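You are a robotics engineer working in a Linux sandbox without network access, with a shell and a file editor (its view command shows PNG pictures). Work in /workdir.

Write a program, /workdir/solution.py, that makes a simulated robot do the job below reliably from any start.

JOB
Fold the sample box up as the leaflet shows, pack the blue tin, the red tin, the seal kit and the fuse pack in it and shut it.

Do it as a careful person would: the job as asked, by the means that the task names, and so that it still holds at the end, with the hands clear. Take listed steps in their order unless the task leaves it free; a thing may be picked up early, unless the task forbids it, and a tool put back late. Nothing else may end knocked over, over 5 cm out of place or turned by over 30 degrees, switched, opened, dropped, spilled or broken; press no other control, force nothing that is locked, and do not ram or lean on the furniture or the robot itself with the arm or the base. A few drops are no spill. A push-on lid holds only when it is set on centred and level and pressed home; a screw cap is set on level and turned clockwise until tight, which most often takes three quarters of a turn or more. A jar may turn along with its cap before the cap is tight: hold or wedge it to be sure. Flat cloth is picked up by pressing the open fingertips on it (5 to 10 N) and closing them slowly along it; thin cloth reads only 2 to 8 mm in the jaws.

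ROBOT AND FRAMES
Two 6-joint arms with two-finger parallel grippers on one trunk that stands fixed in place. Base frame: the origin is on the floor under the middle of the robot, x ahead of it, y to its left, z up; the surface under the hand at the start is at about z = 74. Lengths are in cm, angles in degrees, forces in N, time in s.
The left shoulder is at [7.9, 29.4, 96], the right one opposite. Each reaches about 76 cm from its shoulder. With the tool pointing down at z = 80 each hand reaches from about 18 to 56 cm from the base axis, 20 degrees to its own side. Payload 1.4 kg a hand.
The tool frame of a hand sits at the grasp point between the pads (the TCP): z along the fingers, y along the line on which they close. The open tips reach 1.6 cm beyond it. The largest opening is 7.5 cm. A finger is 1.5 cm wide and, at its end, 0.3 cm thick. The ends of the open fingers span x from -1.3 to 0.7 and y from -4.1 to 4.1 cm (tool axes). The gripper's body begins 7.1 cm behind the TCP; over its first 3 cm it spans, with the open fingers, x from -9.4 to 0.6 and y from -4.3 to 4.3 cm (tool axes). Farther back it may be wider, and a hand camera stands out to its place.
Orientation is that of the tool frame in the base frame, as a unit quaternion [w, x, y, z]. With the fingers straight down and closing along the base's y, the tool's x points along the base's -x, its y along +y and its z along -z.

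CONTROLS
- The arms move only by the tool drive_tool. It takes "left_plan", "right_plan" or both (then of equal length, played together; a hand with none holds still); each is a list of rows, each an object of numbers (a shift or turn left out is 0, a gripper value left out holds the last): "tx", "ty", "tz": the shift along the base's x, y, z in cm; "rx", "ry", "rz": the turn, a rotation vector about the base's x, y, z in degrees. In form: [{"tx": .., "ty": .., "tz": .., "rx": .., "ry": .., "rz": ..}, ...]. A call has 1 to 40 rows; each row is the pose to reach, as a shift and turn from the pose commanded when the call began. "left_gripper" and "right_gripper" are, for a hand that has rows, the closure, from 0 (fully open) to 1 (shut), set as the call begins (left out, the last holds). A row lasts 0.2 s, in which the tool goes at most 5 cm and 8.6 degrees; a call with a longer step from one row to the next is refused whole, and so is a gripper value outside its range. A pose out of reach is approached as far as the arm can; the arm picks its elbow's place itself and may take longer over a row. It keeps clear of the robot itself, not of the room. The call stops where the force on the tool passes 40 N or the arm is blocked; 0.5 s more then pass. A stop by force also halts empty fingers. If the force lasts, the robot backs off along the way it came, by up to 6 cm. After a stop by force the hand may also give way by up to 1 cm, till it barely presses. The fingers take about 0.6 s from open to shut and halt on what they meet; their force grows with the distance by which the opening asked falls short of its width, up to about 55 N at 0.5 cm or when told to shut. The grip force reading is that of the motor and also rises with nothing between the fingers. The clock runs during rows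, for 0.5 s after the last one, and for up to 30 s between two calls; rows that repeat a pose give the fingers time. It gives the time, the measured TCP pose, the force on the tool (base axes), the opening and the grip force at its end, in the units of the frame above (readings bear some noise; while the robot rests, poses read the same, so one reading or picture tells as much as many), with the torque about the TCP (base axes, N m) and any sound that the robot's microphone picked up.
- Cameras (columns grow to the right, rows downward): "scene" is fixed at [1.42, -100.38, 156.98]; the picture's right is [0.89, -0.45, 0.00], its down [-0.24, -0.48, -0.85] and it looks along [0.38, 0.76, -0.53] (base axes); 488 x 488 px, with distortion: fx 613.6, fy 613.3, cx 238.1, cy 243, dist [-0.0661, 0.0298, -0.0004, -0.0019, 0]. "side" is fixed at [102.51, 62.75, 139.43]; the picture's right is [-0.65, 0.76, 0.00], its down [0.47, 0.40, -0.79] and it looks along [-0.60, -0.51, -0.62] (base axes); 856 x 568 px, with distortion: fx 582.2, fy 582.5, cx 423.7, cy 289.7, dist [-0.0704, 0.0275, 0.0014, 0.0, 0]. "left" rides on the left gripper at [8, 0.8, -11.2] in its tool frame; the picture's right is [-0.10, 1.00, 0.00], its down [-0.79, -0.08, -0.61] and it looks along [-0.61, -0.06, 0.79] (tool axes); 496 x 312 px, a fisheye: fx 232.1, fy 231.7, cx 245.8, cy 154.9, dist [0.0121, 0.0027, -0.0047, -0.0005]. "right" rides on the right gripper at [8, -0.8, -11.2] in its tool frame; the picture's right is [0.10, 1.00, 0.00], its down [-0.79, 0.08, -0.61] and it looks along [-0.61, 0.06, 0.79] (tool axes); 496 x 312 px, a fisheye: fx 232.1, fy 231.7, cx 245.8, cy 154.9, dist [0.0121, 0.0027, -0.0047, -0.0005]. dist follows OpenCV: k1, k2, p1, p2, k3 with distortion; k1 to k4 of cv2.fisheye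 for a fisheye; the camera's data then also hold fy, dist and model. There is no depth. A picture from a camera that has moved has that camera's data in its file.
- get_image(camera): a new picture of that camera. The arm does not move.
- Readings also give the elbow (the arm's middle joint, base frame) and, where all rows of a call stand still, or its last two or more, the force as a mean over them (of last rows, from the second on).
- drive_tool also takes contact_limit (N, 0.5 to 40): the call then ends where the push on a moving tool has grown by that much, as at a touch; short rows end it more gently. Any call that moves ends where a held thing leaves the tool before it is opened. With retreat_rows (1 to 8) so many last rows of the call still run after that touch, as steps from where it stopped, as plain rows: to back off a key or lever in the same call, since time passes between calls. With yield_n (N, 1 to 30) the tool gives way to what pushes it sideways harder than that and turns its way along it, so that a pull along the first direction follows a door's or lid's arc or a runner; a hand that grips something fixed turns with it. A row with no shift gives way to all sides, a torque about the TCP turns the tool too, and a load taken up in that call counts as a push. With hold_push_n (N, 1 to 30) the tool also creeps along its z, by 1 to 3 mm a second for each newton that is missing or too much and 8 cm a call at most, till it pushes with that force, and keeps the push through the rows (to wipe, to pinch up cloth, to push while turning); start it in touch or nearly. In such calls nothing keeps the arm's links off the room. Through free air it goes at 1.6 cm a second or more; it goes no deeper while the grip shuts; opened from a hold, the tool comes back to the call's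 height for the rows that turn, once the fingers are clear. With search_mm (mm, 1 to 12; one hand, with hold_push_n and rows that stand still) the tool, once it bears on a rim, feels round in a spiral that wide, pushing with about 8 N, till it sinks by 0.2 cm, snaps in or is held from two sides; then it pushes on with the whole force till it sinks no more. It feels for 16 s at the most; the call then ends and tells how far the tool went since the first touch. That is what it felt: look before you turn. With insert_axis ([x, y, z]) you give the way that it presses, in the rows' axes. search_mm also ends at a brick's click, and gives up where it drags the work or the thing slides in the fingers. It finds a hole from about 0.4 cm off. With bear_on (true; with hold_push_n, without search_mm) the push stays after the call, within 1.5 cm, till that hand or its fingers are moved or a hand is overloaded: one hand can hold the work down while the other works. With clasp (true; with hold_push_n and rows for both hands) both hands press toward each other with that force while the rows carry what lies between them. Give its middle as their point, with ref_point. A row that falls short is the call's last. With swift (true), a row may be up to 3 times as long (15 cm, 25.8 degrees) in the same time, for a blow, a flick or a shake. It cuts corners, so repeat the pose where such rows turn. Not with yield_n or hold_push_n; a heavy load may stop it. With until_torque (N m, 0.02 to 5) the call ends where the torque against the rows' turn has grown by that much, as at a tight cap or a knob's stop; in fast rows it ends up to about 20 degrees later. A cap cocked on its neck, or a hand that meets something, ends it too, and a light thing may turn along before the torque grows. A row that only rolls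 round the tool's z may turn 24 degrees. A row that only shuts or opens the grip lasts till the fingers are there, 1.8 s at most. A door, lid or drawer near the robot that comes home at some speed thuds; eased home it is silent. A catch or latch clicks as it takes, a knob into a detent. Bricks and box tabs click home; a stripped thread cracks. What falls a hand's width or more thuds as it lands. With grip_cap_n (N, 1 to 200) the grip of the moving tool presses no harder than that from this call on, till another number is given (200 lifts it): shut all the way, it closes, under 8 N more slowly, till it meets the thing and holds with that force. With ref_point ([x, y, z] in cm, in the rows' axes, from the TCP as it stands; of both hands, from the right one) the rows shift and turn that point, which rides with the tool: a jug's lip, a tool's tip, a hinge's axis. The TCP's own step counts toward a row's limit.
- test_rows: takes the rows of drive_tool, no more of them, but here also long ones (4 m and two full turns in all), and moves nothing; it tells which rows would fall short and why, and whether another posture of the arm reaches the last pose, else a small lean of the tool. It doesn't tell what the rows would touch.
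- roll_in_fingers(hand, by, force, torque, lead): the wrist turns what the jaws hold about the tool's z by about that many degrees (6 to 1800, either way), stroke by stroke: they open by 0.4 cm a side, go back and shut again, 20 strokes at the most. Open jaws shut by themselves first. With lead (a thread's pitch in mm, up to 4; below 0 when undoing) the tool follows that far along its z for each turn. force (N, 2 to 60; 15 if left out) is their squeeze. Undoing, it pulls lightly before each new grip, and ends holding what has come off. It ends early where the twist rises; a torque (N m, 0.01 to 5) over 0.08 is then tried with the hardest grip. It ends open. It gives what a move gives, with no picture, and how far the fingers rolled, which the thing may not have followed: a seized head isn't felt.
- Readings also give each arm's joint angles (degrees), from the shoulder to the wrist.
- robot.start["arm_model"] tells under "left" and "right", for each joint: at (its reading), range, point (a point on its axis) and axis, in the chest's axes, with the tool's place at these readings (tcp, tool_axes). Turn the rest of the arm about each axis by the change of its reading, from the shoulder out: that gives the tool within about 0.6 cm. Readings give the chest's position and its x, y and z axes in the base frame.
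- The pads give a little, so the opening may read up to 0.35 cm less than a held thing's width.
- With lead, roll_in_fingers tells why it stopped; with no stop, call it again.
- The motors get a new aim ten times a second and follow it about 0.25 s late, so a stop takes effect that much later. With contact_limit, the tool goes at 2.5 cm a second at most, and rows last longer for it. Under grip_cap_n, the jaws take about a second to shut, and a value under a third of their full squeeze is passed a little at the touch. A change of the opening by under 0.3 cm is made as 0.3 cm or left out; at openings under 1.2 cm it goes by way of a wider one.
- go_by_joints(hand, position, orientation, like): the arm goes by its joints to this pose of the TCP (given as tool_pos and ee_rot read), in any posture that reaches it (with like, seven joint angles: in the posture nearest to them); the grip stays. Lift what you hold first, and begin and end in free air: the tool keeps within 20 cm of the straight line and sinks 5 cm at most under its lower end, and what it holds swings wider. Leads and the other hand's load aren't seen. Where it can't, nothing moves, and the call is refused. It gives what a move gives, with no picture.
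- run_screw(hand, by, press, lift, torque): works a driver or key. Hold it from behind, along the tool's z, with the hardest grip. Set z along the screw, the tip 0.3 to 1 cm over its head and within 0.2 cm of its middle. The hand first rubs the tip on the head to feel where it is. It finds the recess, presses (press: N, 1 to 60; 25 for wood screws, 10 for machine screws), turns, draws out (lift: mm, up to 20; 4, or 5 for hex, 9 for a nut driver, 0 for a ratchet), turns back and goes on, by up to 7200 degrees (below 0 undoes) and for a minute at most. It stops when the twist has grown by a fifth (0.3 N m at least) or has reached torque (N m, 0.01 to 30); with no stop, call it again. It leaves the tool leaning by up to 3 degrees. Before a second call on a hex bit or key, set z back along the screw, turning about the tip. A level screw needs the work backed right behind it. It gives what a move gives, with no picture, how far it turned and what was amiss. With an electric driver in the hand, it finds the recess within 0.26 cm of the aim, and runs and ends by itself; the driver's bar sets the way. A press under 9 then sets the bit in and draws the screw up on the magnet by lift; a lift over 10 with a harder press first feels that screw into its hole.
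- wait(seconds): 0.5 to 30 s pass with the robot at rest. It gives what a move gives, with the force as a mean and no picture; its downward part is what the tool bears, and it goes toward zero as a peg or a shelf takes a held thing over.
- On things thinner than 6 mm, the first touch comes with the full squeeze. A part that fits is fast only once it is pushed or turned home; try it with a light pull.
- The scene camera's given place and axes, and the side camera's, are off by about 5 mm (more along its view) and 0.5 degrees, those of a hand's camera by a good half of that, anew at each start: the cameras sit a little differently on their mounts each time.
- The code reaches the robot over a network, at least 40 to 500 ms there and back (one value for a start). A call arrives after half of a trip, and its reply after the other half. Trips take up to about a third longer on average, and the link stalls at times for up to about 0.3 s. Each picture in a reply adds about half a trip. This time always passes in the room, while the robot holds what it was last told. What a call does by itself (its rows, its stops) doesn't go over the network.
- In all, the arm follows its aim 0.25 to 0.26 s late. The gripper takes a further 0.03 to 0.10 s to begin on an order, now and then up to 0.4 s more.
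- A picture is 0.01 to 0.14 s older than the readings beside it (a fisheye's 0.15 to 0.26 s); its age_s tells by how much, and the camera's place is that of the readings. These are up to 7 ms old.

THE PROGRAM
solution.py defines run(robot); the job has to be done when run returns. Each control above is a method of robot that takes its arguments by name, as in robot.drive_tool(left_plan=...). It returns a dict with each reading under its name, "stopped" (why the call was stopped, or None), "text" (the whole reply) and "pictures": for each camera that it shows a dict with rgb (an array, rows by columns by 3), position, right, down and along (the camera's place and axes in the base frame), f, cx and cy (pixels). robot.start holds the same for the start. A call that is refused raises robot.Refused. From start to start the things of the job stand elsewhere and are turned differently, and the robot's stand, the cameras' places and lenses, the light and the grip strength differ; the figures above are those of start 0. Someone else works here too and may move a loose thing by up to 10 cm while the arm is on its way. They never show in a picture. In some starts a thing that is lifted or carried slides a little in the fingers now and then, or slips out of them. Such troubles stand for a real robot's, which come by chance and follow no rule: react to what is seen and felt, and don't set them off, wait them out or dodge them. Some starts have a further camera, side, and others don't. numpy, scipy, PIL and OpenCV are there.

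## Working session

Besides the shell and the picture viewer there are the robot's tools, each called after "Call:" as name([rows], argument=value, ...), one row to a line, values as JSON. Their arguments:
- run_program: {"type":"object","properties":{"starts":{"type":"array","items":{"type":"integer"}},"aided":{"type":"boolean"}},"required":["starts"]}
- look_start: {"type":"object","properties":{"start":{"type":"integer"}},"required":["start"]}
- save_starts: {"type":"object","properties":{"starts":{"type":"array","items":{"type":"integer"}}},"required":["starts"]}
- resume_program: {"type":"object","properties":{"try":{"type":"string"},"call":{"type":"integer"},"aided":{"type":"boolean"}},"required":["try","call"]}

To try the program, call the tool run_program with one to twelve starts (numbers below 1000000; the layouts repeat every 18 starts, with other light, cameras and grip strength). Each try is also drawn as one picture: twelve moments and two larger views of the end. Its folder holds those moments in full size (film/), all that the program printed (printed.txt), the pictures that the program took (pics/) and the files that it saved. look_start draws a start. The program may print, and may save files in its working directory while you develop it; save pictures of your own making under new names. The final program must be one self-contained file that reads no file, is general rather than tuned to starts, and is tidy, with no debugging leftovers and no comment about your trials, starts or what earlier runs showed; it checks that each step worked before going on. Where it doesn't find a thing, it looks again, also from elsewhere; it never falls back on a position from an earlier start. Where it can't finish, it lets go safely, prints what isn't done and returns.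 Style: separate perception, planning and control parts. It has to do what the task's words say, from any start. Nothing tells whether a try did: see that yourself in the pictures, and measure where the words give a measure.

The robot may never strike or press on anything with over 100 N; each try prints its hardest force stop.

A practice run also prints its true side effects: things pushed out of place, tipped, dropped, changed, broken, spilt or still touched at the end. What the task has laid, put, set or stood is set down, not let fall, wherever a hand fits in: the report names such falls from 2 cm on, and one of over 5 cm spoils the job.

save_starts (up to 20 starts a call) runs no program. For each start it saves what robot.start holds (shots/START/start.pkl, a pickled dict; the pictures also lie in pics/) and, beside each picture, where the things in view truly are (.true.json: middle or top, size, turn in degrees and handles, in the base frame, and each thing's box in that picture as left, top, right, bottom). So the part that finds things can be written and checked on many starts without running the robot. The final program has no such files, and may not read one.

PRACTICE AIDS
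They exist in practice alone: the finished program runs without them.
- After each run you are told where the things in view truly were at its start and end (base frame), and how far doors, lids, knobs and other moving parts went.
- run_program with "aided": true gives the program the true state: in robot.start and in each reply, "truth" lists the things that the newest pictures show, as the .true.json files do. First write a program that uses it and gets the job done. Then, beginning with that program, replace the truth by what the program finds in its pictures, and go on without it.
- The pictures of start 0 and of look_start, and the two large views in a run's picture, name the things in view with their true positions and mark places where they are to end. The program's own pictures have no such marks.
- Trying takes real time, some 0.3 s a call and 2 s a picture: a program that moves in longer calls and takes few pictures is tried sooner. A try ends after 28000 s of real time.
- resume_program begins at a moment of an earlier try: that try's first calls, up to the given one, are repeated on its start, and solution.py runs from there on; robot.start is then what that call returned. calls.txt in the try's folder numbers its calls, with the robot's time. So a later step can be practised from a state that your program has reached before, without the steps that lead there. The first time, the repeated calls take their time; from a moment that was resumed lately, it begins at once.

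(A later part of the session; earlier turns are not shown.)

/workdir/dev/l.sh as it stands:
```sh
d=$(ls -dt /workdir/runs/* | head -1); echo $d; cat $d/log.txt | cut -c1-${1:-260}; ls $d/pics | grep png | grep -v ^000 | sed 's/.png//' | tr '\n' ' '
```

Call:
resume_program(try="047_start6", call=196, aided=true)

```text
start 6: the program ran to its end; ended at 463 s after 19 calls; force stops 0; side effects: sample box is still touched; picture: runs/052_start6/film.png
truly, at the start (base frame, cm): sample box middle [39.1, -6.4, 74.1], turned 10.0 degrees; blue tin middle [49.8, -34.0, 74.9], turned -15.0 degrees; sample box inside top [39.0, -6.2, 74.3], turned 10.0 degrees; red tin middle [41.3, -41.3, 74.9], turned -170.0 degrees; seal kit middle [56.4, 25.5, 74.9], turned 14.0 degrees; fuse pack middle [43.1, 35.6, 74.9], turned 116.0 degrees; sample box inner wall middle [41.9, -23.3, 74.1], turned to 0.0 degrees (shut 90.0, open 0.0); sample box back wall middle [37.1, 5.1, 74.1], turned to -0.0 degrees (shut 90.0, open 0.0); sample box lid middle [35.3, 16.0, 74.1], turned to 0.0 degrees (shut 90.0, open 0.0); sample box wall top middle [41.4, -20.6, 74.1], turned to -0.0 degrees (shut 90.0, open 0.0); sample box left lid wing middle [24.3, 14.5, 74.1], turned to 0.0 degrees (shut 90.0, open 0.0); sample box front wall middle [41.0, -17.9, 74.1], turned to -0.0 degrees (shut 90.0, open 0.0); sample box left back ear middle [25.2, 3.0, 74.1], turned to 0.0 degrees (shut 90.0, open 0.0); sample box left front ear middle [29.1, -20.0, 74.1], turned to -0.0 degrees (shut 90.0, open 0.0); sample box right lid wing middle [46.2, 18.2, 74.1], turned to 0.0 degrees (shut 90.0, open 0.0); sample box lid flap middle [33.5, 26.5, 74.1], turned to 0.0 degrees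 (shut 90.0, open 0.0)
truly, at the end (base frame, cm): sample box middle [35.6, -7.7, 74.1], turned -1.0 degrees; blue tin middle [49.8, -34.0, 74.9], turned -15.0 degrees; sample box inside top [35.6, -7.6, 74.3], turned -1.0 degrees; red tin middle [41.3, -41.3, 74.9], turned -170.0 degrees; seal kit middle [56.7, 25.8, 74.9], turned 15.0 degrees; fuse pack middle [43.1, 35.6, 74.9], turned 116.0 degrees; sample box back wall middle [35.8, 3.9, 74.1], turned to 0.0 degrees (shut 90.0, open 0.0); sample box wall top middle [35.4, -16.6, 79.1], turned to 78.8 degrees (shut 90.0, open 0.0); sample box inner wall middle [35.4, -16.2, 76.8], turned to 100.2 degrees (shut 90.0, open 0.0); sample box left back ear middle [28.8, 1.4, 76.7], turned to 84.8 degrees (shut 90.0, open 0.0); sample box front wall middle [35.4, -16.9, 76.6], turned to 89.5 degrees (shut 90.0, open 0.0); sample box right back ear middle [42.7, 1.3, 76.7], turned to 83.4 degrees (shut 90.0, open 0.0); sample box left front ear middle [28.7, -16.5, 76.7], turned to 89.6 degrees (shut 90.0, open 0.0); sample box right front ear middle [42.2, -16.7, 76.7], turned to 89.6 degrees (shut 90.0, open 0.0); sample box left side middle [25.9, -7.6, 76.6], turned to 88.8 degrees (shut 90.0, open 0.0); sample box right side middle [45.3, -7.9, 76.6], turned to 88.8 degrees (shut 90.0, open 0.0)
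truly, parts that move: sample box inner wall turns from 90 (shut) to 0 (open) degrees: 0 at the start, 0 to 109.1 on the way, 100.2 at the end; sample box back wall turns from 90 (shut) to 0 (open) degrees: -0 at the start, -0 to 1.1 on the way, 0 at the end; sample box lid turns from 90 (shut) to 0 (open) degrees: 0 at the start, 0 to 0 on the way, 0 at the end; sample box wall top turns from 90 (shut) to 0 (open) degrees: -0 at the start, -0 to 79.4 on the way, 78.8 at the end; sample box left lid wing turns from 90 (shut) to 0 (open) degrees: 0 at the start, 0 to 0 on the way, 0 at the end; sample box front wall turns from 90 (shut) to 0 (open) degrees: -0 at the start, -0 to 90.5 on the way, 89.5 at the end; sample box left back ear turns from 90 (shut) to 0 (open) degrees: 0 at the start, 0 to 85.2 on the way, 84.8 at the end; sample box left front ear turns from 90 (shut) to 0 (open) degrees: -0 at the start, -0 to 90.8 on the way, 89.6 at the end
ckpt home 215
```

```bash
cd /workdir; sh dev/l.sh 200 | paste - - 
```

```text
/workdir/runs/052_start6	== home
6 tip [ -1.62 -10.     1.59] err 0.2 1 F [-1. -8. -3.] gap 3.09 3 [35.8, -4.4, 74.1] -1.0  {}	    [89.8, 69.7, 108.4]
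10 tip [-1.56 -9.94  1.56] err 0.2 1 F [  0. -10.  -5.] gap 3.11 4 [35.8, -4.5, 74.1] -1.0  {}	    [89.8, 69.7, 108.5]
14 tip [-1.43 -9.94  1.47] err 1.4 4 F [  0. -10.  -6.] gap 3.13 5 [35.8, -5.8, 74.1] -1.0  {}	    [89.8, 69.5, 109.1]
17 tip [-1.69 -9.83  0.94] err 3.9 9 F [ 0. -9. -4.] gap 3.13 4 [35.5, -8.4, 74.1] -1.0  {}	    [89.7, 76.3, 104.0]
off tip [-2.17 -7.83  1.2 ] err 2.8 6 F [5. 8. 1.] gap 3.09 2 [35.5, -8.4, 74.2] -1.0 1 {}	    [90.5, 76.8, 102.2]
cap tip [-2.12 -8.62  1.57] err 3.1 6 F [ 1.  8. -2.] gap 1.01 21 [35.5, -7.8, 74.3] -1.0 1 {}	    [90.5, 76.8, 103.5]
20 tip [-2.42 -8.75  1.26] err 3.3 7 F [ -1.   5. -23.] gap 1.05 24 [35.6, -7.8, 74.1] -1.0  {}	    [90.5, 78.7, 101.7]
  TEXT 458.9 ['heard: click, click']	30 tip [-2.62 -8.85  1.21] err 3.4 7 F [  2.   8. -32.] gap 1.07 24 [35.6, -7.8, 74.1] -1.0  {}
    [90.5, 79.4, 101.0]	open tip [-2.12 -8.23  1.18] err 2.7 5 F [1. 6. 0.] gap 2.02 3 [35.6, -7.7, 74.2] -1.0  {}
    [90.5, 78.8, 100.2]	free tip [-2.2  -8.48  8.11] err 0.4 1 F [1. 1. 3.] gap 1.97 0 [35.6, -7.7, 74.1] -1.0  {}
    [89.5, 78.8, 100.2]	ckpt home 215 t 463.1ls: cannot access '/workdir/runs/052_start6/pics': No such file or directory
```

```bash
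cd /workdir; ls; ls dev; wc -l dev/*.py; cat dev/cam.py dev/kin.py
```

```text
dev
pics
runs
shots
solution.py
start0
view
__pycache__
cal1.py
cal2.py
cal3.py
cal_all.pkl
cam.py
ctl.py
geo.py
grip.py
joints.txt
kfit.py
kin.py
l.sh
log.txt
model.py
mont.py
ov.py
rig.py
s.sh
scan1.py
steps.py
t.py
tips.py
top.py
v.py
   13 dev/cal1.py
   30 dev/cal2.py
   30 dev/cal3.py
   42 dev/cam.py
  130 dev/ctl.py
   26 dev/geo.py
   15 dev/grip.py
   14 dev/kfit.py
   46 dev/kin.py
   65 dev/model.py
   14 dev/mont.py
   13 dev/ov.py
  157 dev/rig.py
   19 dev/scan1.py
  195 dev/steps.py
   17 dev/t.py
   24 dev/tips.py
   14 dev/top.py
   16 dev/v.py
  880 total
import numpy as np, cv2, json, pickle
from PIL import Image
def project(c,P):
    P=np.asarray(P,float)-np.asarray(c['position'])
    x=P@np.asarray(c['right']);y=P@np.asarray(c['down']);z=P@np.asarray(c['along'])
    k=c['dist']
    if c['model']=='fisheye':
        r=np.hypot(x,y)+1e-12; th=np.arctan2(r,z); t2=th*th
        d=th*(1+t2*(k[0]+t2*(k[1]+t2*(k[2]+t2*k[3]))))/r
        a,b=x*d,y*d
    else:
        x=x/z;y=y/z;r2=x*x+y*y; g=1+r2*(k[0]+r2*(k[1]+r2*k[4]))
        a=x*g+2*k[2]*x*y+k[3]*(r2+2*x*x); b=y*g+k[2]*(r2+2*y*y)+2*k[3]*x*y
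    return np.stack([c['f']*a+c['cx'],c['fy']*b+c['cy']],-1)
def loadpic(p):
    c=json.load(open(p[:-4]+'.json')); c['rgb']=np.array(Image.open(p).convert('RGB')); return c
def truth(i):
    th={}
    for c in ['scene','side','left','right']:
        for t in json.load(open(f'/workdir/shots/{i}/pics/000_{c}.true.json'))['things']: th[t['name']]=t
    return th
def start(i): return pickle.load(open(f'/workdir/shots/{i}/start.pkl','rb'))
def rect(c,ctr,yaw,ur,vr,ppc,z=74.3):
    u=np.arange(ur[0],ur[1],1/ppc); v=np.arange(vr[0],vr[1],1/ppc)
    V,U=np.meshgrid(v,u); a=np.radians(yaw)
    P=np.stack([ctr[0]+U*np.cos(a)-V*np.sin(a),ctr[1]+U*np.sin(a)+V*np.cos(a),0*U+z],-1)
    m=project(c,P).astype(np.float32)
    return cv2.remap(c['rgb'],m[...,0],m[...,1],cv2.INTER_CUBIC)
def rays(c,px):
    px=np.asarray(px,float); a=(px[...,0]-c['cx'])/c['f']; b=(px[...,1]-c['cy'])/c['fy']; k=c['dist']
    if c['model']=='fisheye':
        r=np.hypot(a,b)+1e-12; th=r.copy()
        for _ in range(8):
            t2=th*th; th=r/(1+t2*(k[0]+t2*(k[1]+t2*(k[2]+t2*k[3]))))
        x,y,z=a/r*np.sin(th),b/r*np.sin(th),np.cos(th)
    else:
        x,y=a.copy(),b.copy()
        for _ in range(8):
            r2=x*x+y*y; g=1+r2*(k[0]+r2*(k[1]+r2*k[4])); x,y=(a-2*k[2]*x*y-k[3]*(r2+2*x*x))/g,(b-k[2]*(r2+2*y*y)-2*k[3]*x*y)/g
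        z=np.ones_like(x)
    d=x[...,None]*np.asarray(c['right'])+y[...,None]*np.asarray(c['down'])+z[...,None]*np.asarray(c['along'])
    return d/np.linalg.norm(d,axis=-1,keepdims=True)
import numpy as np
from scipy.spatial.transform import Rotation as Rot
def rotv(v): return Rot.from_rotvec(np.radians(np.asarray(v,float))).as_matrix()
def rvec(R): return np.degrees(Rot.from_matrix(R).as_rotvec())
def R_of(q): return Rot.from_quat([q[1],q[2],q[3],q[0]]).as_matrix()
def q_of(R):
    q=Rot.from_matrix(R).as_quat(); return [float(q[3]),float(q[0]),float(q[1]),float(q[2])]
DOWN=np.diag([-1.,1,-1])
def axis_rot(a,deg):
    t=np.radians(deg); c,s=np.cos(t),np.sin(t); x,y,z=a; C=1-c
    return np.array([[c+x*x*C,x*y*C-z*s,x*z*C+y*s],[y*x*C+z*s,c+y*y*C,y*z*C-x*s],[z*x*C-y*s,z*y*C+x*s,c+z*z*C]])
class Chain:
    def __init__(s,start,hand):
        m=start['arm_model'][hand]; C=np.array(start['chest axes'],float).T; o=np.array(start['chest position'],float)
        s.idx=[i for i,a in enumerate(m['axis']) if np.linalg.norm(a)>.5]
        s.q0=np.array(m['at'])[s.idx]; s.lim=np.array(m['range'])[s.idx]
        s.pts=np.array(m['point'])[s.idx]@C.T+o; ax=np.array(m['axis'])[s.idx]@C.T; s.ax=ax/np.linalg.norm(ax,axis=1)[:,None]
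        s.p0=C@m['tcp']+o; s.R0=Rot.from_matrix(C@np.array(m['tool_axes']).T).as_matrix()
    def fk(s,q,full=False):
        R=np.eye(3); t=np.zeros(3); P=[];A=[]
        for p,a,d in zip(s.pts,s.ax,q-s.q0):
            P.append(R@p+t); A.append(R@a)
            Q=axis_rot(a,d); t=t+R@(p-Q@p); R=R@Q
        p=R@s.p0+t
        return (p,R@s.R0,np.array(P),np.array(A)) if full else (p,R@s.R0)
    def jac(s,q):
        p,R,P,A=s.fk(q,True)
        return p,R,np.vstack([np.cross(A,p-P).T*np.pi/180,A.T])
    def prep(s):
        P=s.pts; s.head0=np.arctan2(*(P[1]-P[0])[1::-1]); f=np.array([np.cos(s.head0),np.sin(s.head0),0])
        w=P[5]+s.ax[5]*((P[4]-P[5])@s.ax[5]); s.wrist=s.R0.T@(w-s.p0)
        links=np.array([P[2]-P[1],P[3]-P[2],w-P[3]]); s.len=np.linalg.norm(links,axis=1); s.a0=np.arctan2(links@f,links[:,2])%(2*np.pi)
        s.a0[0]=np.arctan2(links[0]@f,links[0,2]); s.r0=(P[1]-P[0])@f
    def ik(s,p,R,q=None):
        if not hasattr(s,'wrist'): s.prep()
        w=p+R@s.wrist-s.pts[0]; head=np.arctan2(w[1],w[0]); f=np.array([np.cos(head),np.sin(head),0])
        a3=np.arctan2(R[:,2]@f,R[2,2])%(2*np.pi); l1,l2,l3=s.len
        r=w@f-s.r0-l3*np.sin(a3); z=w[2]+s.pts[0,2]-s.pts[1,2]-l3*np.cos(a3); d=np.hypot(r,z)
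        bend=np.arccos(np.clip((d*d-l1*l1-l2*l2)/(2*l1*l2),-1,1)); a1=np.arctan2(r,z)-np.arctan2(l2*np.sin(bend),l1+l2*np.cos(bend))
        A=np.array([a1,a1+bend,a3])-s.a0; dq=np.degrees(np.r_[((head-s.head0+np.pi)%(2*np.pi)-np.pi)*s.ax[0,2],A[0],np.diff(A),0,0])
        M=(axis_rot(s.ax[0],dq[0])@axis_rot(s.ax[1],dq[1:4].sum())).T@R@s.R0.T
        ang=lambda a,b,n:np.degrees(np.arctan2(np.cross(a,b)@n,a@b))
        dq[4]=ang(s.ax[5],M@s.ax[5],s.ax[4]); dq[5]=ang(M.T@s.ax[4],s.ax[4],s.ax[5])
        q=s.q0+dq; q[5]=(q[5]+180)%360-180
        return q,max(0,d-l1-l2)
    def margin(s,q): return float(np.minimum(q-s.lim[:,0],s.lim[:,1]-q).min())
```

```bash
cd /workdir; cat dev/model.py dev/ctl.py dev/rig.py
```

```text
import numpy as np, cv2
from kin import *
from cam import project
TH=0.3
def mirror(poly): return [(-u,v) for u,v in poly][::-1]
def sym(half): return half+mirror(half)
# name: parent, point of crease, outward direction, outline (u,v)
PANELS={'base':(None,None,None,sym([(9.65,-9.15),(9.65,9.15)])),
 'front':('base',(0,-9.15),(0,-1),sym([(9.65,-14.07),(9.65,-9.15)])),
 'top':('front',(0,-14.07),(0,-1),sym([(9.4,-14.74),(9.4,-14.07)])),
 'inner':('top',(0,-14.74),(0,-1),sym([(3.6,-19.55),(3.65,-19.85),(6.9,-19.85),(6.95,-19.55),(9.05,-19.55),(9.35,-14.74)])),
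 'back':('base',(0,9.15),(0,1),sym([(9.65,9.15),(9.65,14.07)])),
 'lid':('back',(0,14.07),(0,1),sym([(9.2,14.07),(9.2,31.36)])),
 'flap':('lid',(0,31.36),(0,1),sym([(8.65,31.36),(7.55,35.35)]))}
for s,n in ((1,'+'),(-1,'-')):
    f=(lambda p:p) if s>0 else mirror
    PANELS['side'+n]=('base',(9.65*s,0),(s,0),f([(9.65,-8.82),(14.58,-8.82),(14.58,8.82),(9.65,8.82)]))
    PANELS['fear'+n]=('side'+n,(0,-8.82),(0,-1),f([(9.95,-14.9),(13.3,-14.9),(14.4,-12.9),(14.4,-8.82),(9.95,-8.82)]))
    PANELS['bear'+n]=('side'+n,(0,8.82),(0,1),f([(9.95,8.82),(14.4,8.82),(14.4,12.5),(13.4,14.45),(9.95,14.45)]))
    PANELS['wing'+n]=('lid',(9.2*s,0),(s,0),f([(9.2,14.6),(10.4,15.25),(11.8,16.7),(13.3,19.05),(13.3,29.0),(9.2,30.6)]))
def inside(poly,p):
    poly=np.asarray(poly); a=poly; b=np.roll(poly,-1,0); x=p[:,0,None]; y=p[:,1,None]
    with np.errstate(all='ignore'):
        c=((a[:,1]>y)!=(b[:,1]>y))&(x<(b[:,0]-a[:,0])*(y-a[:,1])/(b[:,1]-a[:,1])+a[:,0])
    return c.sum(1)%2==1
def outline(step=.7):
    P=[];N=[];W=[]
    for n,(_,_,_,poly) in PANELS.items():
        poly=np.array(poly)
        for a,b in zip(poly,np.roll(poly,-1,0)):
            L=np.linalg.norm(b-a); k=int(L/step)
            if k<1: continue
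            t=(b-a)/L; nn=np.array([t[1],-t[0]])
            for f in (np.arange(k)+.5)/k: P.append(a+(b-a)*f); N.append(nn); W.append(n)
    P=np.array(P);N=np.array(N);W=np.array(W)
    free=np.ones(len(P),bool)
    for n,(_,_,_,poly) in PANELS.items(): free&=~inside(poly,P+N*.05)&~inside(poly,P+N*.8)
    return P[free],N[free],W[free]
def moved(c,d):
    R=rotv(d[3:]); c=dict(c); c['position']=np.asarray(c['position'])+d[:3]
    for k in ('right','down','along'): c[k]=R@np.asarray(c[k])
    return c
def sample(img,xy): return cv2.remap(img,xy[...,0].astype(np.float32),xy[...,1].astype(np.float32),cv2.INTER_LINEAR,borderValue=np.nan)
def fit_flat(c,ctr,yaw,dbg=None):
    P,N,W=outline(); Rz=rotv([0,0,yaw]); P=np.c_[P,np.full(len(P),TH)]@Rz.T+[ctr[0],ctr[1],74]; N=np.c_[N,0*N[:,0]]@Rz.T
    rgb=c['rgb'].astype(np.float32); card=cv2.GaussianBlur(rgb[...,0]-rgb[...,2],(0,0),.7); val=cv2.GaussianBlur(rgb.max(2),(0,0),.7)
    d=np.zeros(6)
    for rng in (26,18,10,6,4,3,3):
        cc=moved(c,d); m=project(cc,P); T=np.cross(N,[0,0,1.]); t=project(cc,P+.1*T)-m; n=np.c_[t[:,1],-t[:,0]]; n/=np.linalg.norm(n,axis=1)[:,None]
        n*=np.sign(((project(cc,P+.1*N)-m)*n).sum(1))[:,None]
        s=np.arange(-rng-3,rng+3.1,.5); xy=m[:,None]+n[:,None]*s[None,:,None]
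        A=sample(card,xy); V=sample(val,xy)
        g=A[:,4:-8]-A[:,8:-4]; ok=(A[:,:-12]>25)&(A[:,12:]<-5)&(V[:,12:]>60)&(V[:,:-12]>100); g=np.where(ok,np.nan_to_num(g),0)
        k=g.argmax(1); i=np.arange(len(k)); good=(g[i,k]>15)&(k>0)&(k<g.shape[1]-1); k=np.clip(k,1,g.shape[1]-2)
        den=g[i,k-1]-2*g[i,k]+g[i,k+1]; off=s[6:-6][k]+.25*(g[i,k-1]-g[i,k+1])/np.minimum(den,-1e-6)
        tgt=m+n*off[:,None]
        for _ in range(4):
            f=lambda d:((project(moved(c,d),P[good])-tgt[good])*n[good]).sum(1)
            r=f(d); J=np.stack([(f(d+e*.01)-r)/.01 for e in np.eye(6)],1); w=1/(1+(r/(rng/4))**2)
            H=J.T@(J*w[:,None])+np.diag([.3]*3+[.02]*3); d=d-np.linalg.solve(H,J.T@(w*r)+np.diag([.3]*3+[.02]*3)@d)
    if dbg:
        im=cv2.resize(c['rgb'],None,fx=3,fy=3,interpolation=cv2.INTER_CUBIC)
        for p,gd in zip(project(moved(c,d),P),good): cv2.circle(im,tuple(int(x*16) for x in (p+.5)*3-.5),24,(255,0,0) if gd else (0,0,255),-1,cv2.LINE_AA,4)
        cv2.imwrite(dbg,im[...,::-1])
    return d,H,np.sqrt(np.median(r**2)),good,r,(P,N,W)
import numpy as np, pickle, os, cv2
from kin import *
from model import *
from cam import *
from scipy.optimize import least_squares
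np.set_printoptions(precision=2,suppress=True,linewidth=200)
LOG=open('log.txt','a')
JL=open('joints.txt','a')
def log(*a): print(*a,file=LOG,flush=True)
COMP=np.array([0,.08,0,.85,.4,0])
def gtorque(ch,q):
    p,R,P,Ax=ch.fk(q,True)
    com=[(P[0],0),((P[1]+P[2])/2,1.47),((P[2]+P[3])/2,.98),((P[3]+P[4])/2,.47),(P[5],.4),(p+R@[-4.4,0,-9.5],.7)]
    return np.array([sum(np.cross((c-P[j])/100,[0,0,-9.81*m])@Ax[j] for c,m in com[j:]) for j in range(6)])
FING=[((.5,4.1,1.12),(0,1,.2)),((.5,4.185,.72),(0,1,.2)),((.5,4.295,.12),(0,1,.2)),((.5,4.4,-.48),(0,1,.2)),((.5,4.53,-1.),(0,1,.25)),
      ((.5,3.94,1.58),(0,0,1)),((.05,3.8,1.43),(0,-1,.25)),((-.67,3.8,1.19),(0,-1,.2)),((-1.17,3.8,.69),(0,-1,.15))]
def fit_mount(c,p,R):
    P=np.array([np.array(a)*[1,s,1] for s in(1,-1) for a,n in FING])@R.T+p; N=np.array([np.array(n)*[1,s,1] for s in(1,-1) for a,n in FING])@R.T
    val=cv2.GaussianBlur(np.clip(c['rgb'].max(2),50,130).astype(np.float32),(0,0),.6)
    m=project(c,P); n=project(c,P+.05*N)-m; n/=np.linalg.norm(n,axis=1)[:,None]
    J=np.stack([(project(c,P-R[:,k]*.01)-m)/.01 for k in range(3)],-1)
    G=np.mgrid[-.9:.91:.06,-.9:.91:.06,-.9:.91:.06].reshape(3,-1).T; xy=m+np.einsum('pik,gk->gpi',J,G)
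    sc=np.nan_to_num(sample(val,xy+1.2*n)-sample(val,xy-1.2*n)); wt=np.ones(len(P)); wt[[5,14]]=3
    d=G[(sc@wt).argmax()]
    for _ in range(3):
        m=project(c,P-R@d); s=np.arange(-3,3.1,.25); V=sample(val,m[:,None]+n[:,None]*s[None,:,None]); g=np.clip(np.diff(V,axis=1),0,None)**2
        off=(g*(s[1:]-.125)).sum(1)/(g.sum(1)+1e-6); A=np.einsum('pi,pik->pk',n,J); d=d+np.linalg.lstsq(A*wt[:,None],off*wt,rcond=None)[0]
    return d,off.std()
class Rig:
    def __init__(s,robot):
        s.r=robot; s.last=robot.start; s.n=0; s.truth={}
        s.ch={h:Chain(robot.start,h) for h in ('left','right')}
        s.cmd={h:s.read(h) for h in s.ch}; s.off={h:np.zeros(6) for h in s.ch}; s.mount={h:np.zeros(6) for h in s.ch}
        s.note(robot.start); s.n=0; s.dxy=np.zeros(3)
    def save(s,name):
        d={k:v for k,v in s.__dict__.items() if k not in('r','last')}; pickle.dump(d,open(name+'.pkl','wb')); print('ckpt',name,s.n)
    @classmethod
    def load(c,robot,path):
        s=c.__new__(c); s.__dict__.update(pickle.load(open(path,'rb'))); s.r=robot; s.last=robot.start; return s
    def note(s,r):
        s.n+=1
        if 'left_tool_pos' in r: s.last=r
        for t in r.get('truth',[]): s.truth[t['name']]=t
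        return r
    def read(s,h): return np.array(s.last[h+'_tool_pos'],float),R_of(s.last[h+'_ee_rot'])
    def q(s,h): return np.array(s.last[h+'_joint angles'])[s.ch[h].idx]
    def force(s,h): return np.array(s.last[h+'_ft_force'])
    def gap(s,h): return s.last[h+'_finger_gap']
    def err(s,h,q): return s.ch[h].jac(q)[2]@(s.off[h]+COMP*gtorque(s.ch[h],q))
    def pose(s,h):
        p,R=s.read(h); d=s.err(h,s.q(h)); return p+d[:3],rotv(d[3:])@R
    def aim(s,h):
        p,R=s.cmd[h]; d=s.err(h,s.ch[h].ik(p,R,s.q(h))[0]); return p+d[:3],rotv(d[3:])@R
    def rows(s,h,way,step=4.,turn=7.5):
        p,R=s.cmd[h]; out=[]; q=s.q(h); ch=s.ch[h]
        for p1,R1 in way:
            pt,Rt=np.array(p1,float),R1; p1=pt
            for _ in range(2):
                q,e=ch.ik(p1,R1,q); d=s.err(h,q); p1,R1=pt-d[:3],rotv(-d[3:])@Rt
            if e>.1 or ch.margin(q)<2: log('REACH',h,pt,round(e,2),q)
            w=rvec(R1@R.T); n=max(1,int(np.ceil(max(np.linalg.norm(p1-p)/step,np.linalg.norm(w)/turn))))
            out+=[(p+(p1-p)*i/n,rotv(w*i/n)@R) for i in range(1,n+1)]; p,R=p1,R1
        return out
    def play(s,plans,grips={},**kw):
        n=max(len(v) for v in plans.values()); plans={h:v+[v[-1]]*(n-len(v)) for h,v in plans.items()}
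        for i in range(0,n,40):
            a=dict(kw)
            for h,v in plans.items():
                p,R=s.cmd[h]
                a[h+'_plan']=[dict(zip(('tx','ty','tz','rx','ry','rz'),map(float,np.r_[p1-p,rvec(R1@R.T)]))) for p1,R1 in v[i:i+40]]
                if h in grips: a[h+'_gripper']=float(grips[h])
            r=s.note(s.r.drive_tool(**a))
            extra=[l for l in r['text'].split('\n') if not l.startswith(('t:','left_','right_','chest','left joints','right joints'))]
            if extra: log('  TEXT',r['t'],[l.replace('hand out of reach, approached as far as the arm can','SHORT')[:170] for l in extra])
            short=any('out of reach' in l for l in extra)
            for h,v in plans.items(): s.cmd[h]=s.read(h) if r['stopped'] or h+' hand out of reach' in r['text'] else v[i:i+40][-1]
            for h in plans:
                if not(r['stopped'] or short): print(h,*s.ch[h].ik(*s.cmd[h])[0],*s.ch[h].ik(*s.read(h))[0],*r[h+'_ft_force'],*r[h+'_ft_torque'],file=JL,flush=True)
            if r['stopped'] or short: break
        return r
    def move(s,h,way,grip=None,step=4.,turn=7.5,**kw):
        return s.play({h:s.rows(h,way,step,turn)},{} if grip is None else {h:grip},**kw)
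    def grip(s,h,gap,n=3,**kw): return s.play({h:[s.cmd[h]]*n},{h:1-gap/7.5},**kw)
    def pic(s,c):
        r=s.note(s.r.get_image(camera=c)); return r['pictures'][c]
    def park(s,h):
        p,R=s.aim(h); sg=1 if h=='left' else -1
        s.move(h,[(np.array([p[0],p[1],max(p[2],88)]),R),(np.array([30.,sg*38,95.]),DOWN)])
    def calibrate(s):
        b=s.truth['sample box']; c=np.array(b['centre']); yaw=b['yaw']
        for h,o,sg in (('right','left',-1),('left','right',1)):
            s.park(o)
            D=[]
            for dx,dy,z,rz,rx,ry in ((-1,6*sg+6,90,-10*sg,0,0),(0,4*sg+6,88,-80*sg,-15*sg,0),(2,5*sg+6,86,10*sg,-20*sg,0),(4,sg*2+6,90,-30*sg,0,-15)):
                R=rotv([rx,ry,0])@rotv([0,0,rz])@DOWN; p=np.array([c[0]+dx,c[1]+dy,z])
                while s.ch[h].margin(s.ch[h].ik(p,R)[0])<6: p+=[-.7,.5*sg,-.1]
                s.move(h,[(p,R),(p,R)]); pic=s.pic(h); d,H,rms,good,_,_=fit_flat(pic,c,yaw); p,R=s.read(h); mt,e=fit_mount(pic,p,R)
                q=s.q(h); D.append(dict(d=d,H=H,p=p,R=R,J=s.ch[h].jac(q)[2],g=gtorque(s.ch[h],q),c=np.array(pic['position']),mt=mt))
                
            mt=np.median([x['mt'] for x in D],0)
            def f(z):
                out=[]
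                for x in D:
                    d=x['J']@(z[:6]+COMP*x['g']); pc=x['p']+d[:3]+rotv(d[3:])@(x['c']-x['p']+x['R']@z[6:9])
                    e=np.r_[pc-x['c'],d[3:]+x['R']@z[9:12]]-x['d']
                    C=np.linalg.inv(x['H'])*.5+np.diag([.07]*3+[.12]*3)**2; out.append(np.linalg.solve(np.linalg.cholesky(C),e))
                return np.r_[np.concatenate(out),z[:6]/[.6,1,1,2,2,1.5],(z[6:9]-mt)/.07,z[9:12]/.3]
            r=least_squares(f,np.zeros(12)); s.off[h]=r.x[:6]; s.mount[h]=r.x[6:]; log('calib',h,r.x,round(r.cost,1))
        s.park(h)
    # box frame
    def setbox(s):
        b=s.truth['sample box']; s.o=np.array([b['centre'][0],b['centre'][1],74.]); s.B=rotv([0,0,b['yaw']])
    def W(s,p): return s.o+s.B@np.asarray(p,float)
    def T(s,tip,R,at=(.3,0,1.55)):
        R=s.B@R; return s.W(tip)-R@np.asarray(at,float),R
    def tip(s,h,at=(.3,0,1.55)):
        p,R=s.pose(h); return s.B.T@(p+R@np.asarray(at,float)-s.o)
    def state(s,tag='',cams=()):
        seen={t['name'] for t in s.last.get('truth',[])}
        for c in cams:
            s.pic(c); seen|={t['name'] for t in s.last.get('truth',[])}
        b=s.truth['sample box']
        log(tag,'n',s.n,'t',s.last.get('t'),b['centre'],b['yaw'],b['tilt'],{k[11:].replace('left ','-').replace('right ','+'):round(t['now']) for k,t in sorted(s.truth.items()) if 'now' in t and k in seen and abs(t['now'])>.5})
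def ori(yaw=0,lean_u=0,lean_v=0):
    """fingers down, turned by yaw, tips leaning toward +u / +v"""
    return rotv([lean_v,-lean_u,0])@rotv([0,0,yaw])@DOWN

def oriv(yaw=0,lean_u=0,lean_v=0):
    """pitched toward v first, then rocked about v"""
    return rotv([0,-lean_u,0])@rotv([lean_v,0,0])@rotv([0,0,yaw])@DOWN
import numpy as np, pickle, os, cv2, glob
from collections import namedtuple
from kin import *
from model import *
from cam import *
from ctl import log, gtorque, COMP, fit_mount
from scipy.optimize import least_squares
np.set_printoptions(precision=2,suppress=True,linewidth=200)
KP=np.radians([80,80,80,10,10,10])
TIP=np.array([.6,0,1.6]); UP=np.array([0,0,1.]); ZERO=np.zeros(3)
V=lambda *a:np.array(a,float)
def unit(a): a=np.asarray(a,float); return a/np.linalg.norm(a)
HULL=np.array([[.6,4.1,1.6],[.6,-4.1,1.6],[.6,7,-7],[.6,-7,-7],[-9.4,5,-6],[-9.4,-5,-6],[9.5,0,-11.2],[-4.4,4,-18],[-4.4,-4,-18],[0,0,-18],[-8.8,0,-18]])
class Way(namedtuple('Way','p R F T')):
    def shifted(s,d): return s._replace(p=s.p+d)
def way(p,R): return Way(np.asarray(p,float),R,ZERO,ZERO)
def blend(a,b,f):
    R=rotv(rvec(b.R@a.R.T)*f)@a.R; ta,tb=a.p+a.R@TIP,b.p+b.R@TIP
    return Way(ta+(tb-ta)*f-R@TIP,R,a.F+(b.F-a.F)*f,a.T+(b.T-a.T)*f)
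class Frame:
    def __init__(s,xy,yaw,flip):
        s.o=V(xy[0],xy[1],74); s.flip=flip; s.yaw=yaw; s.B=rotv([0,0,yaw])@np.diag([flip,1,1.])
    def W(s,p): return s.o+s.B@np.asarray(p,float)
    def local(s,p): return s.B.T@(p-s.o)
    def way(s,tip,along,cam,finger=None,push=ZERO,twist=ZERO):
        """finger: offset of the meant tip from the middle (box axes)"""
        z=s.B@unit(along); x=s.B@np.asarray(cam,float); x=unit(x-z*(x@z)); R=np.stack([x,np.cross(z,x),z],1)
        t=s.W(tip); p=t-R@TIP-(ZERO if finger is None else s.B@finger); F=s.B@np.asarray(push,float)
        return Way(p,R,F,np.cross((t-p)/100,F)+s.flip*s.B@np.asarray(twist,float))
class Arm:
    def __init__(s,rig,h):
        s.g=rig; s.h=h; s.ch=Chain(rig.last,h); s.off=np.zeros(6); s.mount=np.zeros(6); s.sg=1 if h=='left' else -1
        s.sync()
    def rd(s,k): return s.g.last[s.h+'_'+k]
    def read(s): return V(*s.rd('tool_pos')),R_of(s.rd('ee_rot'))
    def sync(s): s.cmd=s.read(); s.at=None; s.at=way(*s.pose())
    @property
    def gap(s): return s.rd('finger_gap')
    @property
    def F(s): return V(*s.rd('ft_force'))
    def bias(s,q): return s.off+COMP*gtorque(s.ch,q)
    def pose(s):
        q=s.ch.ik(*s.read())[0]; return s.ch.fk(q+s.bias(q)-COMP*s.load(q,getattr(s,'at',None)))
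    def load(s,q,w):
        if w is None or not(w.F.any() or w.T.any()): return np.zeros(6)
        J=s.ch.jac(q)[2]; return J[:3].T@w.F*(180/np.pi/100)+J[3:].T@w.T
    def tip(s,y=0): p,R=s.pose(); return p+R@(TIP+[0,y,0])
    def joints(s,w):
        q,short=s.ch.ik(w.p,w.R); tau=s.load(q,w)
        q=q-s.bias(q)+COMP*tau; return q,q+tau/KP,short
    def check(s,w):
        q,qc,short=s.joints(w); p,R=s.ch.fk(qc); H=p+HULL@R.T; low=H[:,2]<100
        return min(s.ch.margin(q),s.ch.margin(qc),q[2]-12,3*((H[low,0].min() if low.any() else 99)-16))-100*short,np.linalg.norm(p-w.p)
    def margin(s,w): return s.check(w)[0]
    def rows(s,ways,step,turn):
        out=[]; a=s.at; last=s.cmd
        for b in ways:
            if s.margin(b)<2: log('REACH',s.h,b.p,s.joints(b))
            end=s.ch.fk(s.joints(b)[1])
            n=max(1,int(np.ceil(max(np.linalg.norm(end[0]-last[0])/step,np.linalg.norm(rvec(end[1]@last[1].T))/turn))))
            for i in range(1,n+1):
                w=blend(a,b,i/n); p,R=s.ch.fk(s.joints(w)[1]) if s.ch.ik(w.p,w.R)[1]==0 else (w.p,w.R)
                d=rvec(R@last[1].T); m=max(1,int(np.ceil(max(np.linalg.norm(p-last[0])/4.9,np.linalg.norm(d)/8.4))))
                out+=[(last[0]+(p-last[0])*k/m,rotv(d*k/m)@last[1],w) for k in range(1,m+1)]; last=(p,R)
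            a=b
        return out
    def move(s,*ways,gap=None,step=4.,turn=7.5,**kw): return s.g.play({s.h:s.rows(ways,step,turn)},{} if gap is None else {s.h:gap},**kw)
    def grip(s,gap,n=1,**kw): return s.g.play({s.h:[(*s.cmd,s.at)]*n},{s.h:gap},**kw)
    def servo(s,w,tol=.25,n=3,most=25,gain=.8,**kw):
        s.move(w,**kw)
        for _ in range(n):
            p,R=s.pose(); e=np.r_[w.p-p,rvec(w.R@R.T)]
            if np.linalg.norm(w.p+w.R@TIP-p-R@TIP)<tol: break
            q=s.ch.ik(w.p,w.R)[0]; J=s.ch.jac(q)[2]; Jm=J*np.r_[[180/np.pi/100]*3,[1]*3][:,None]
            C=J[:3]@np.diag(1/KP+COMP)@Jm[:3].T; F=w.F+gain*np.linalg.solve(C+np.eye(3)*.05,w.p+w.R@TIP-p-R@TIP)
            F=F*min(1,most/np.linalg.norm(F)); w=w._replace(F=F,T=w.T+np.cross(w.R@TIP/100,F-w.F)); s.move(w,w)
        return w
    def lift(s,z,**kw):
        p,R=s.pose(); return s.move(way(p,R),way([p[0],p[1],max(p[2],z)],R),**kw)
    def park(s,gap=7.5):
        p,R=s.pose(); s.move(way([p[0],p[1],max(p[2],86)],R),way([30.,s.sg*38,95.],DOWN),gap=gap)
class Stop(Exception): pass
class Rig:
    strict=True
    def __init__(s,robot):
        s.r=robot; s.last=robot.start; s.truth={}; s.n=0; s.note(robot.start); s.n=0
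        s.arm={h:Arm(s,h) for h in ('left','right')}; s.setbox()
    def __getstate__(s): return {k:v for k,v in s.__dict__.items() if k not in('r','last')}
    def note(s,r):
        s.n+=1
        if 'left_tool_pos' in r: s.last=r
        for t in r.get('truth',[]): s.truth[t['name']]=t
        return r
    def play(s,plans,gaps={},**kw):
        n=max(len(v) for v in plans.values()); plans={h:v+[v[-1]]*(n-len(v)) for h,v in plans.items()}
        for i in range(0,n,40):
            a=dict(kw)
            for h,v in plans.items():
                p,R=s.arm[h].cmd
                a[h+'_plan']=[dict(zip(('tx','ty','tz','rx','ry','rz'),map(float,np.r_[p1-p,rvec(R1@R.T)]))) for p1,R1,_ in v[i:i+40]]
                if h in gaps: a[h+'_gripper']=float(np.clip(1-gaps[h]/7.5,0,1))
            r=s.note(s.r.drive_tool(**a))
            extra=[l for l in r['text'].split('\n') if not l.startswith(('t:','left_','right_','chest','left joints','right joints','stops so'))]
            if extra: log('  TEXT',r['t'],[l.replace('hand out of reach, approached as far as the arm can','SHORT')[:170] for l in extra])
            bad=False
            for h,v in plans.items():
                if r['stopped'] or h+' hand out of reach' in r['text']: s.arm[h].sync(); bad=True
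                else: e=v[i:i+40][-1]; s.arm[h].cmd=e[:2]; s.arm[h].at=e[2]
            if bad:
                if s.strict and 'left the tool' not in r['text']: raise Stop()
                return False
        return True
    def pic(s,c): return s.note(s.r.get_image(camera=c))['pictures'][c]
    def calibrate(s):
        b=s.truth['sample box']; c=np.array(b['centre']); yaw=b['yaw']
        for h,o,sg in (('right','left',-1),('left','right',1)):
            s.arm[o].park(); A=s.arm[h]; D=[]; k=6*s.f.flip
            for dx,dy,z,rz,rx,ry in ((-1,6*sg+k,90,-10*sg,0,0),(0,4*sg+k,88,-80*sg,-15*sg,0),(2,5*sg+k,86,10*sg,-20*sg,0),(4,sg*2+k,90,-30*sg,0,-15)):
                R=rotv([rx,ry,0])@rotv([0,0,rz])@DOWN; p=np.array([c[0]+dx,c[1]+dy,z])
                while A.margin(way(p,R))<6: p+=[-.7,.5*sg,-.1]
                A.move(way(p,R),way(p,R)); pic=s.pic(h); d,H,rms,good,_,_=fit_flat(pic,c,yaw); p,R=A.read(); mt,e=fit_mount(pic,p,R)
                q=A.ch.ik(p,R)[0]; D.append(dict(d=d,H=H,p=p,R=R,J=A.ch.jac(q)[2],g=gtorque(A.ch,q),c=np.array(pic['position']),mt=mt))
            mt=np.median([x['mt'] for x in D],0)
            def f(z):
                out=[]
                for x in D:
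                    d=x['J']@(z[:6]+COMP*x['g']); pc=x['p']+d[:3]+rotv(d[3:])@(x['c']-x['p']+x['R']@z[6:9])
                    e=np.r_[pc-x['c'],d[3:]+x['R']@z[9:12]]-x['d']
                    C=np.linalg.inv(x['H'])*.5+np.diag([.07]*3+[.12]*3)**2; out.append(np.linalg.solve(np.linalg.cholesky(C),e))
                return np.r_[np.concatenate(out),z[:6]/[.6,1,1,2,2,1.5],(z[6:9]-mt)/.07,z[9:12]/.3]
            r=least_squares(f,np.zeros(12)); A.off=r.x[:6]; A.mount=r.x[6:]; A.at=way(*A.pose()); log('calib',h,r.x,round(r.cost,1))
        A.park()
    def setbox(s):
        b=s.truth['sample box']; s.f=Frame(b['centre'],b['yaw'],1 if abs(b['yaw'])<90 else -1)
        s.front,s.back=[s.arm[h] for h in ('right','left')[::s.f.flip]]
        return s.f
    def angles(s):
        seen={t['name'] for t in s.last.get('truth',[])}
        return {k[11:].replace('left ','-').replace('right ','+').replace(' wall','').replace('lid ','').replace('front ','f').replace('back ','b'):round(t['now']) for k,t in sorted(s.truth.items()) if 'now' in t and k in seen and abs(t['now'])>.5}
    def st(s,tag='',A=None,only=None):
        b=s.truth['sample box']; a=s.angles(); x=''
        if only: a={k:v for k,v in a.items() if any(o in k for o in only)}
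        if A:
            p,R=A.pose(); f=Frame(b['centre'],b['yaw'],s.f.flip)
            x=f'tip {f.local(A.tip())} err {np.linalg.norm(A.at.p-p):.1f} {np.linalg.norm(rvec(A.at.R@R.T)):.0f} F {np.round(-f.B.T@A.F)} gap {A.gap:.2f} {A.rd("finger_force"):.0f}'
        log(tag,x,b['centre'],b['yaw'],b['tilt'] or '',str(a).replace("'",''))
def stages(robot,todo,src=None):
    """todo: [(name,fn)], src: (try, name of last stage done)"""
    if src:
        g=pickle.load(open(f'/workdir/runs/{src[0]}/{src[1]}.pkl','rb')); g.r=robot; g.last=robot.start
        pickle.dump(g,open(src[1]+'.pkl','wb'))
    else: g=Rig(robot)
    for name,fn in todo:
        log('==',name)
        try: fn(g)
        except Stop: g.st('STOP'); [g.pic(c) for c in('side','scene')]; return
        pickle.dump(g,open(name+'.pkl','wb')); print('ckpt',name,g.n); log('ckpt',name,g.n,'t',g.last.get('t'))
```

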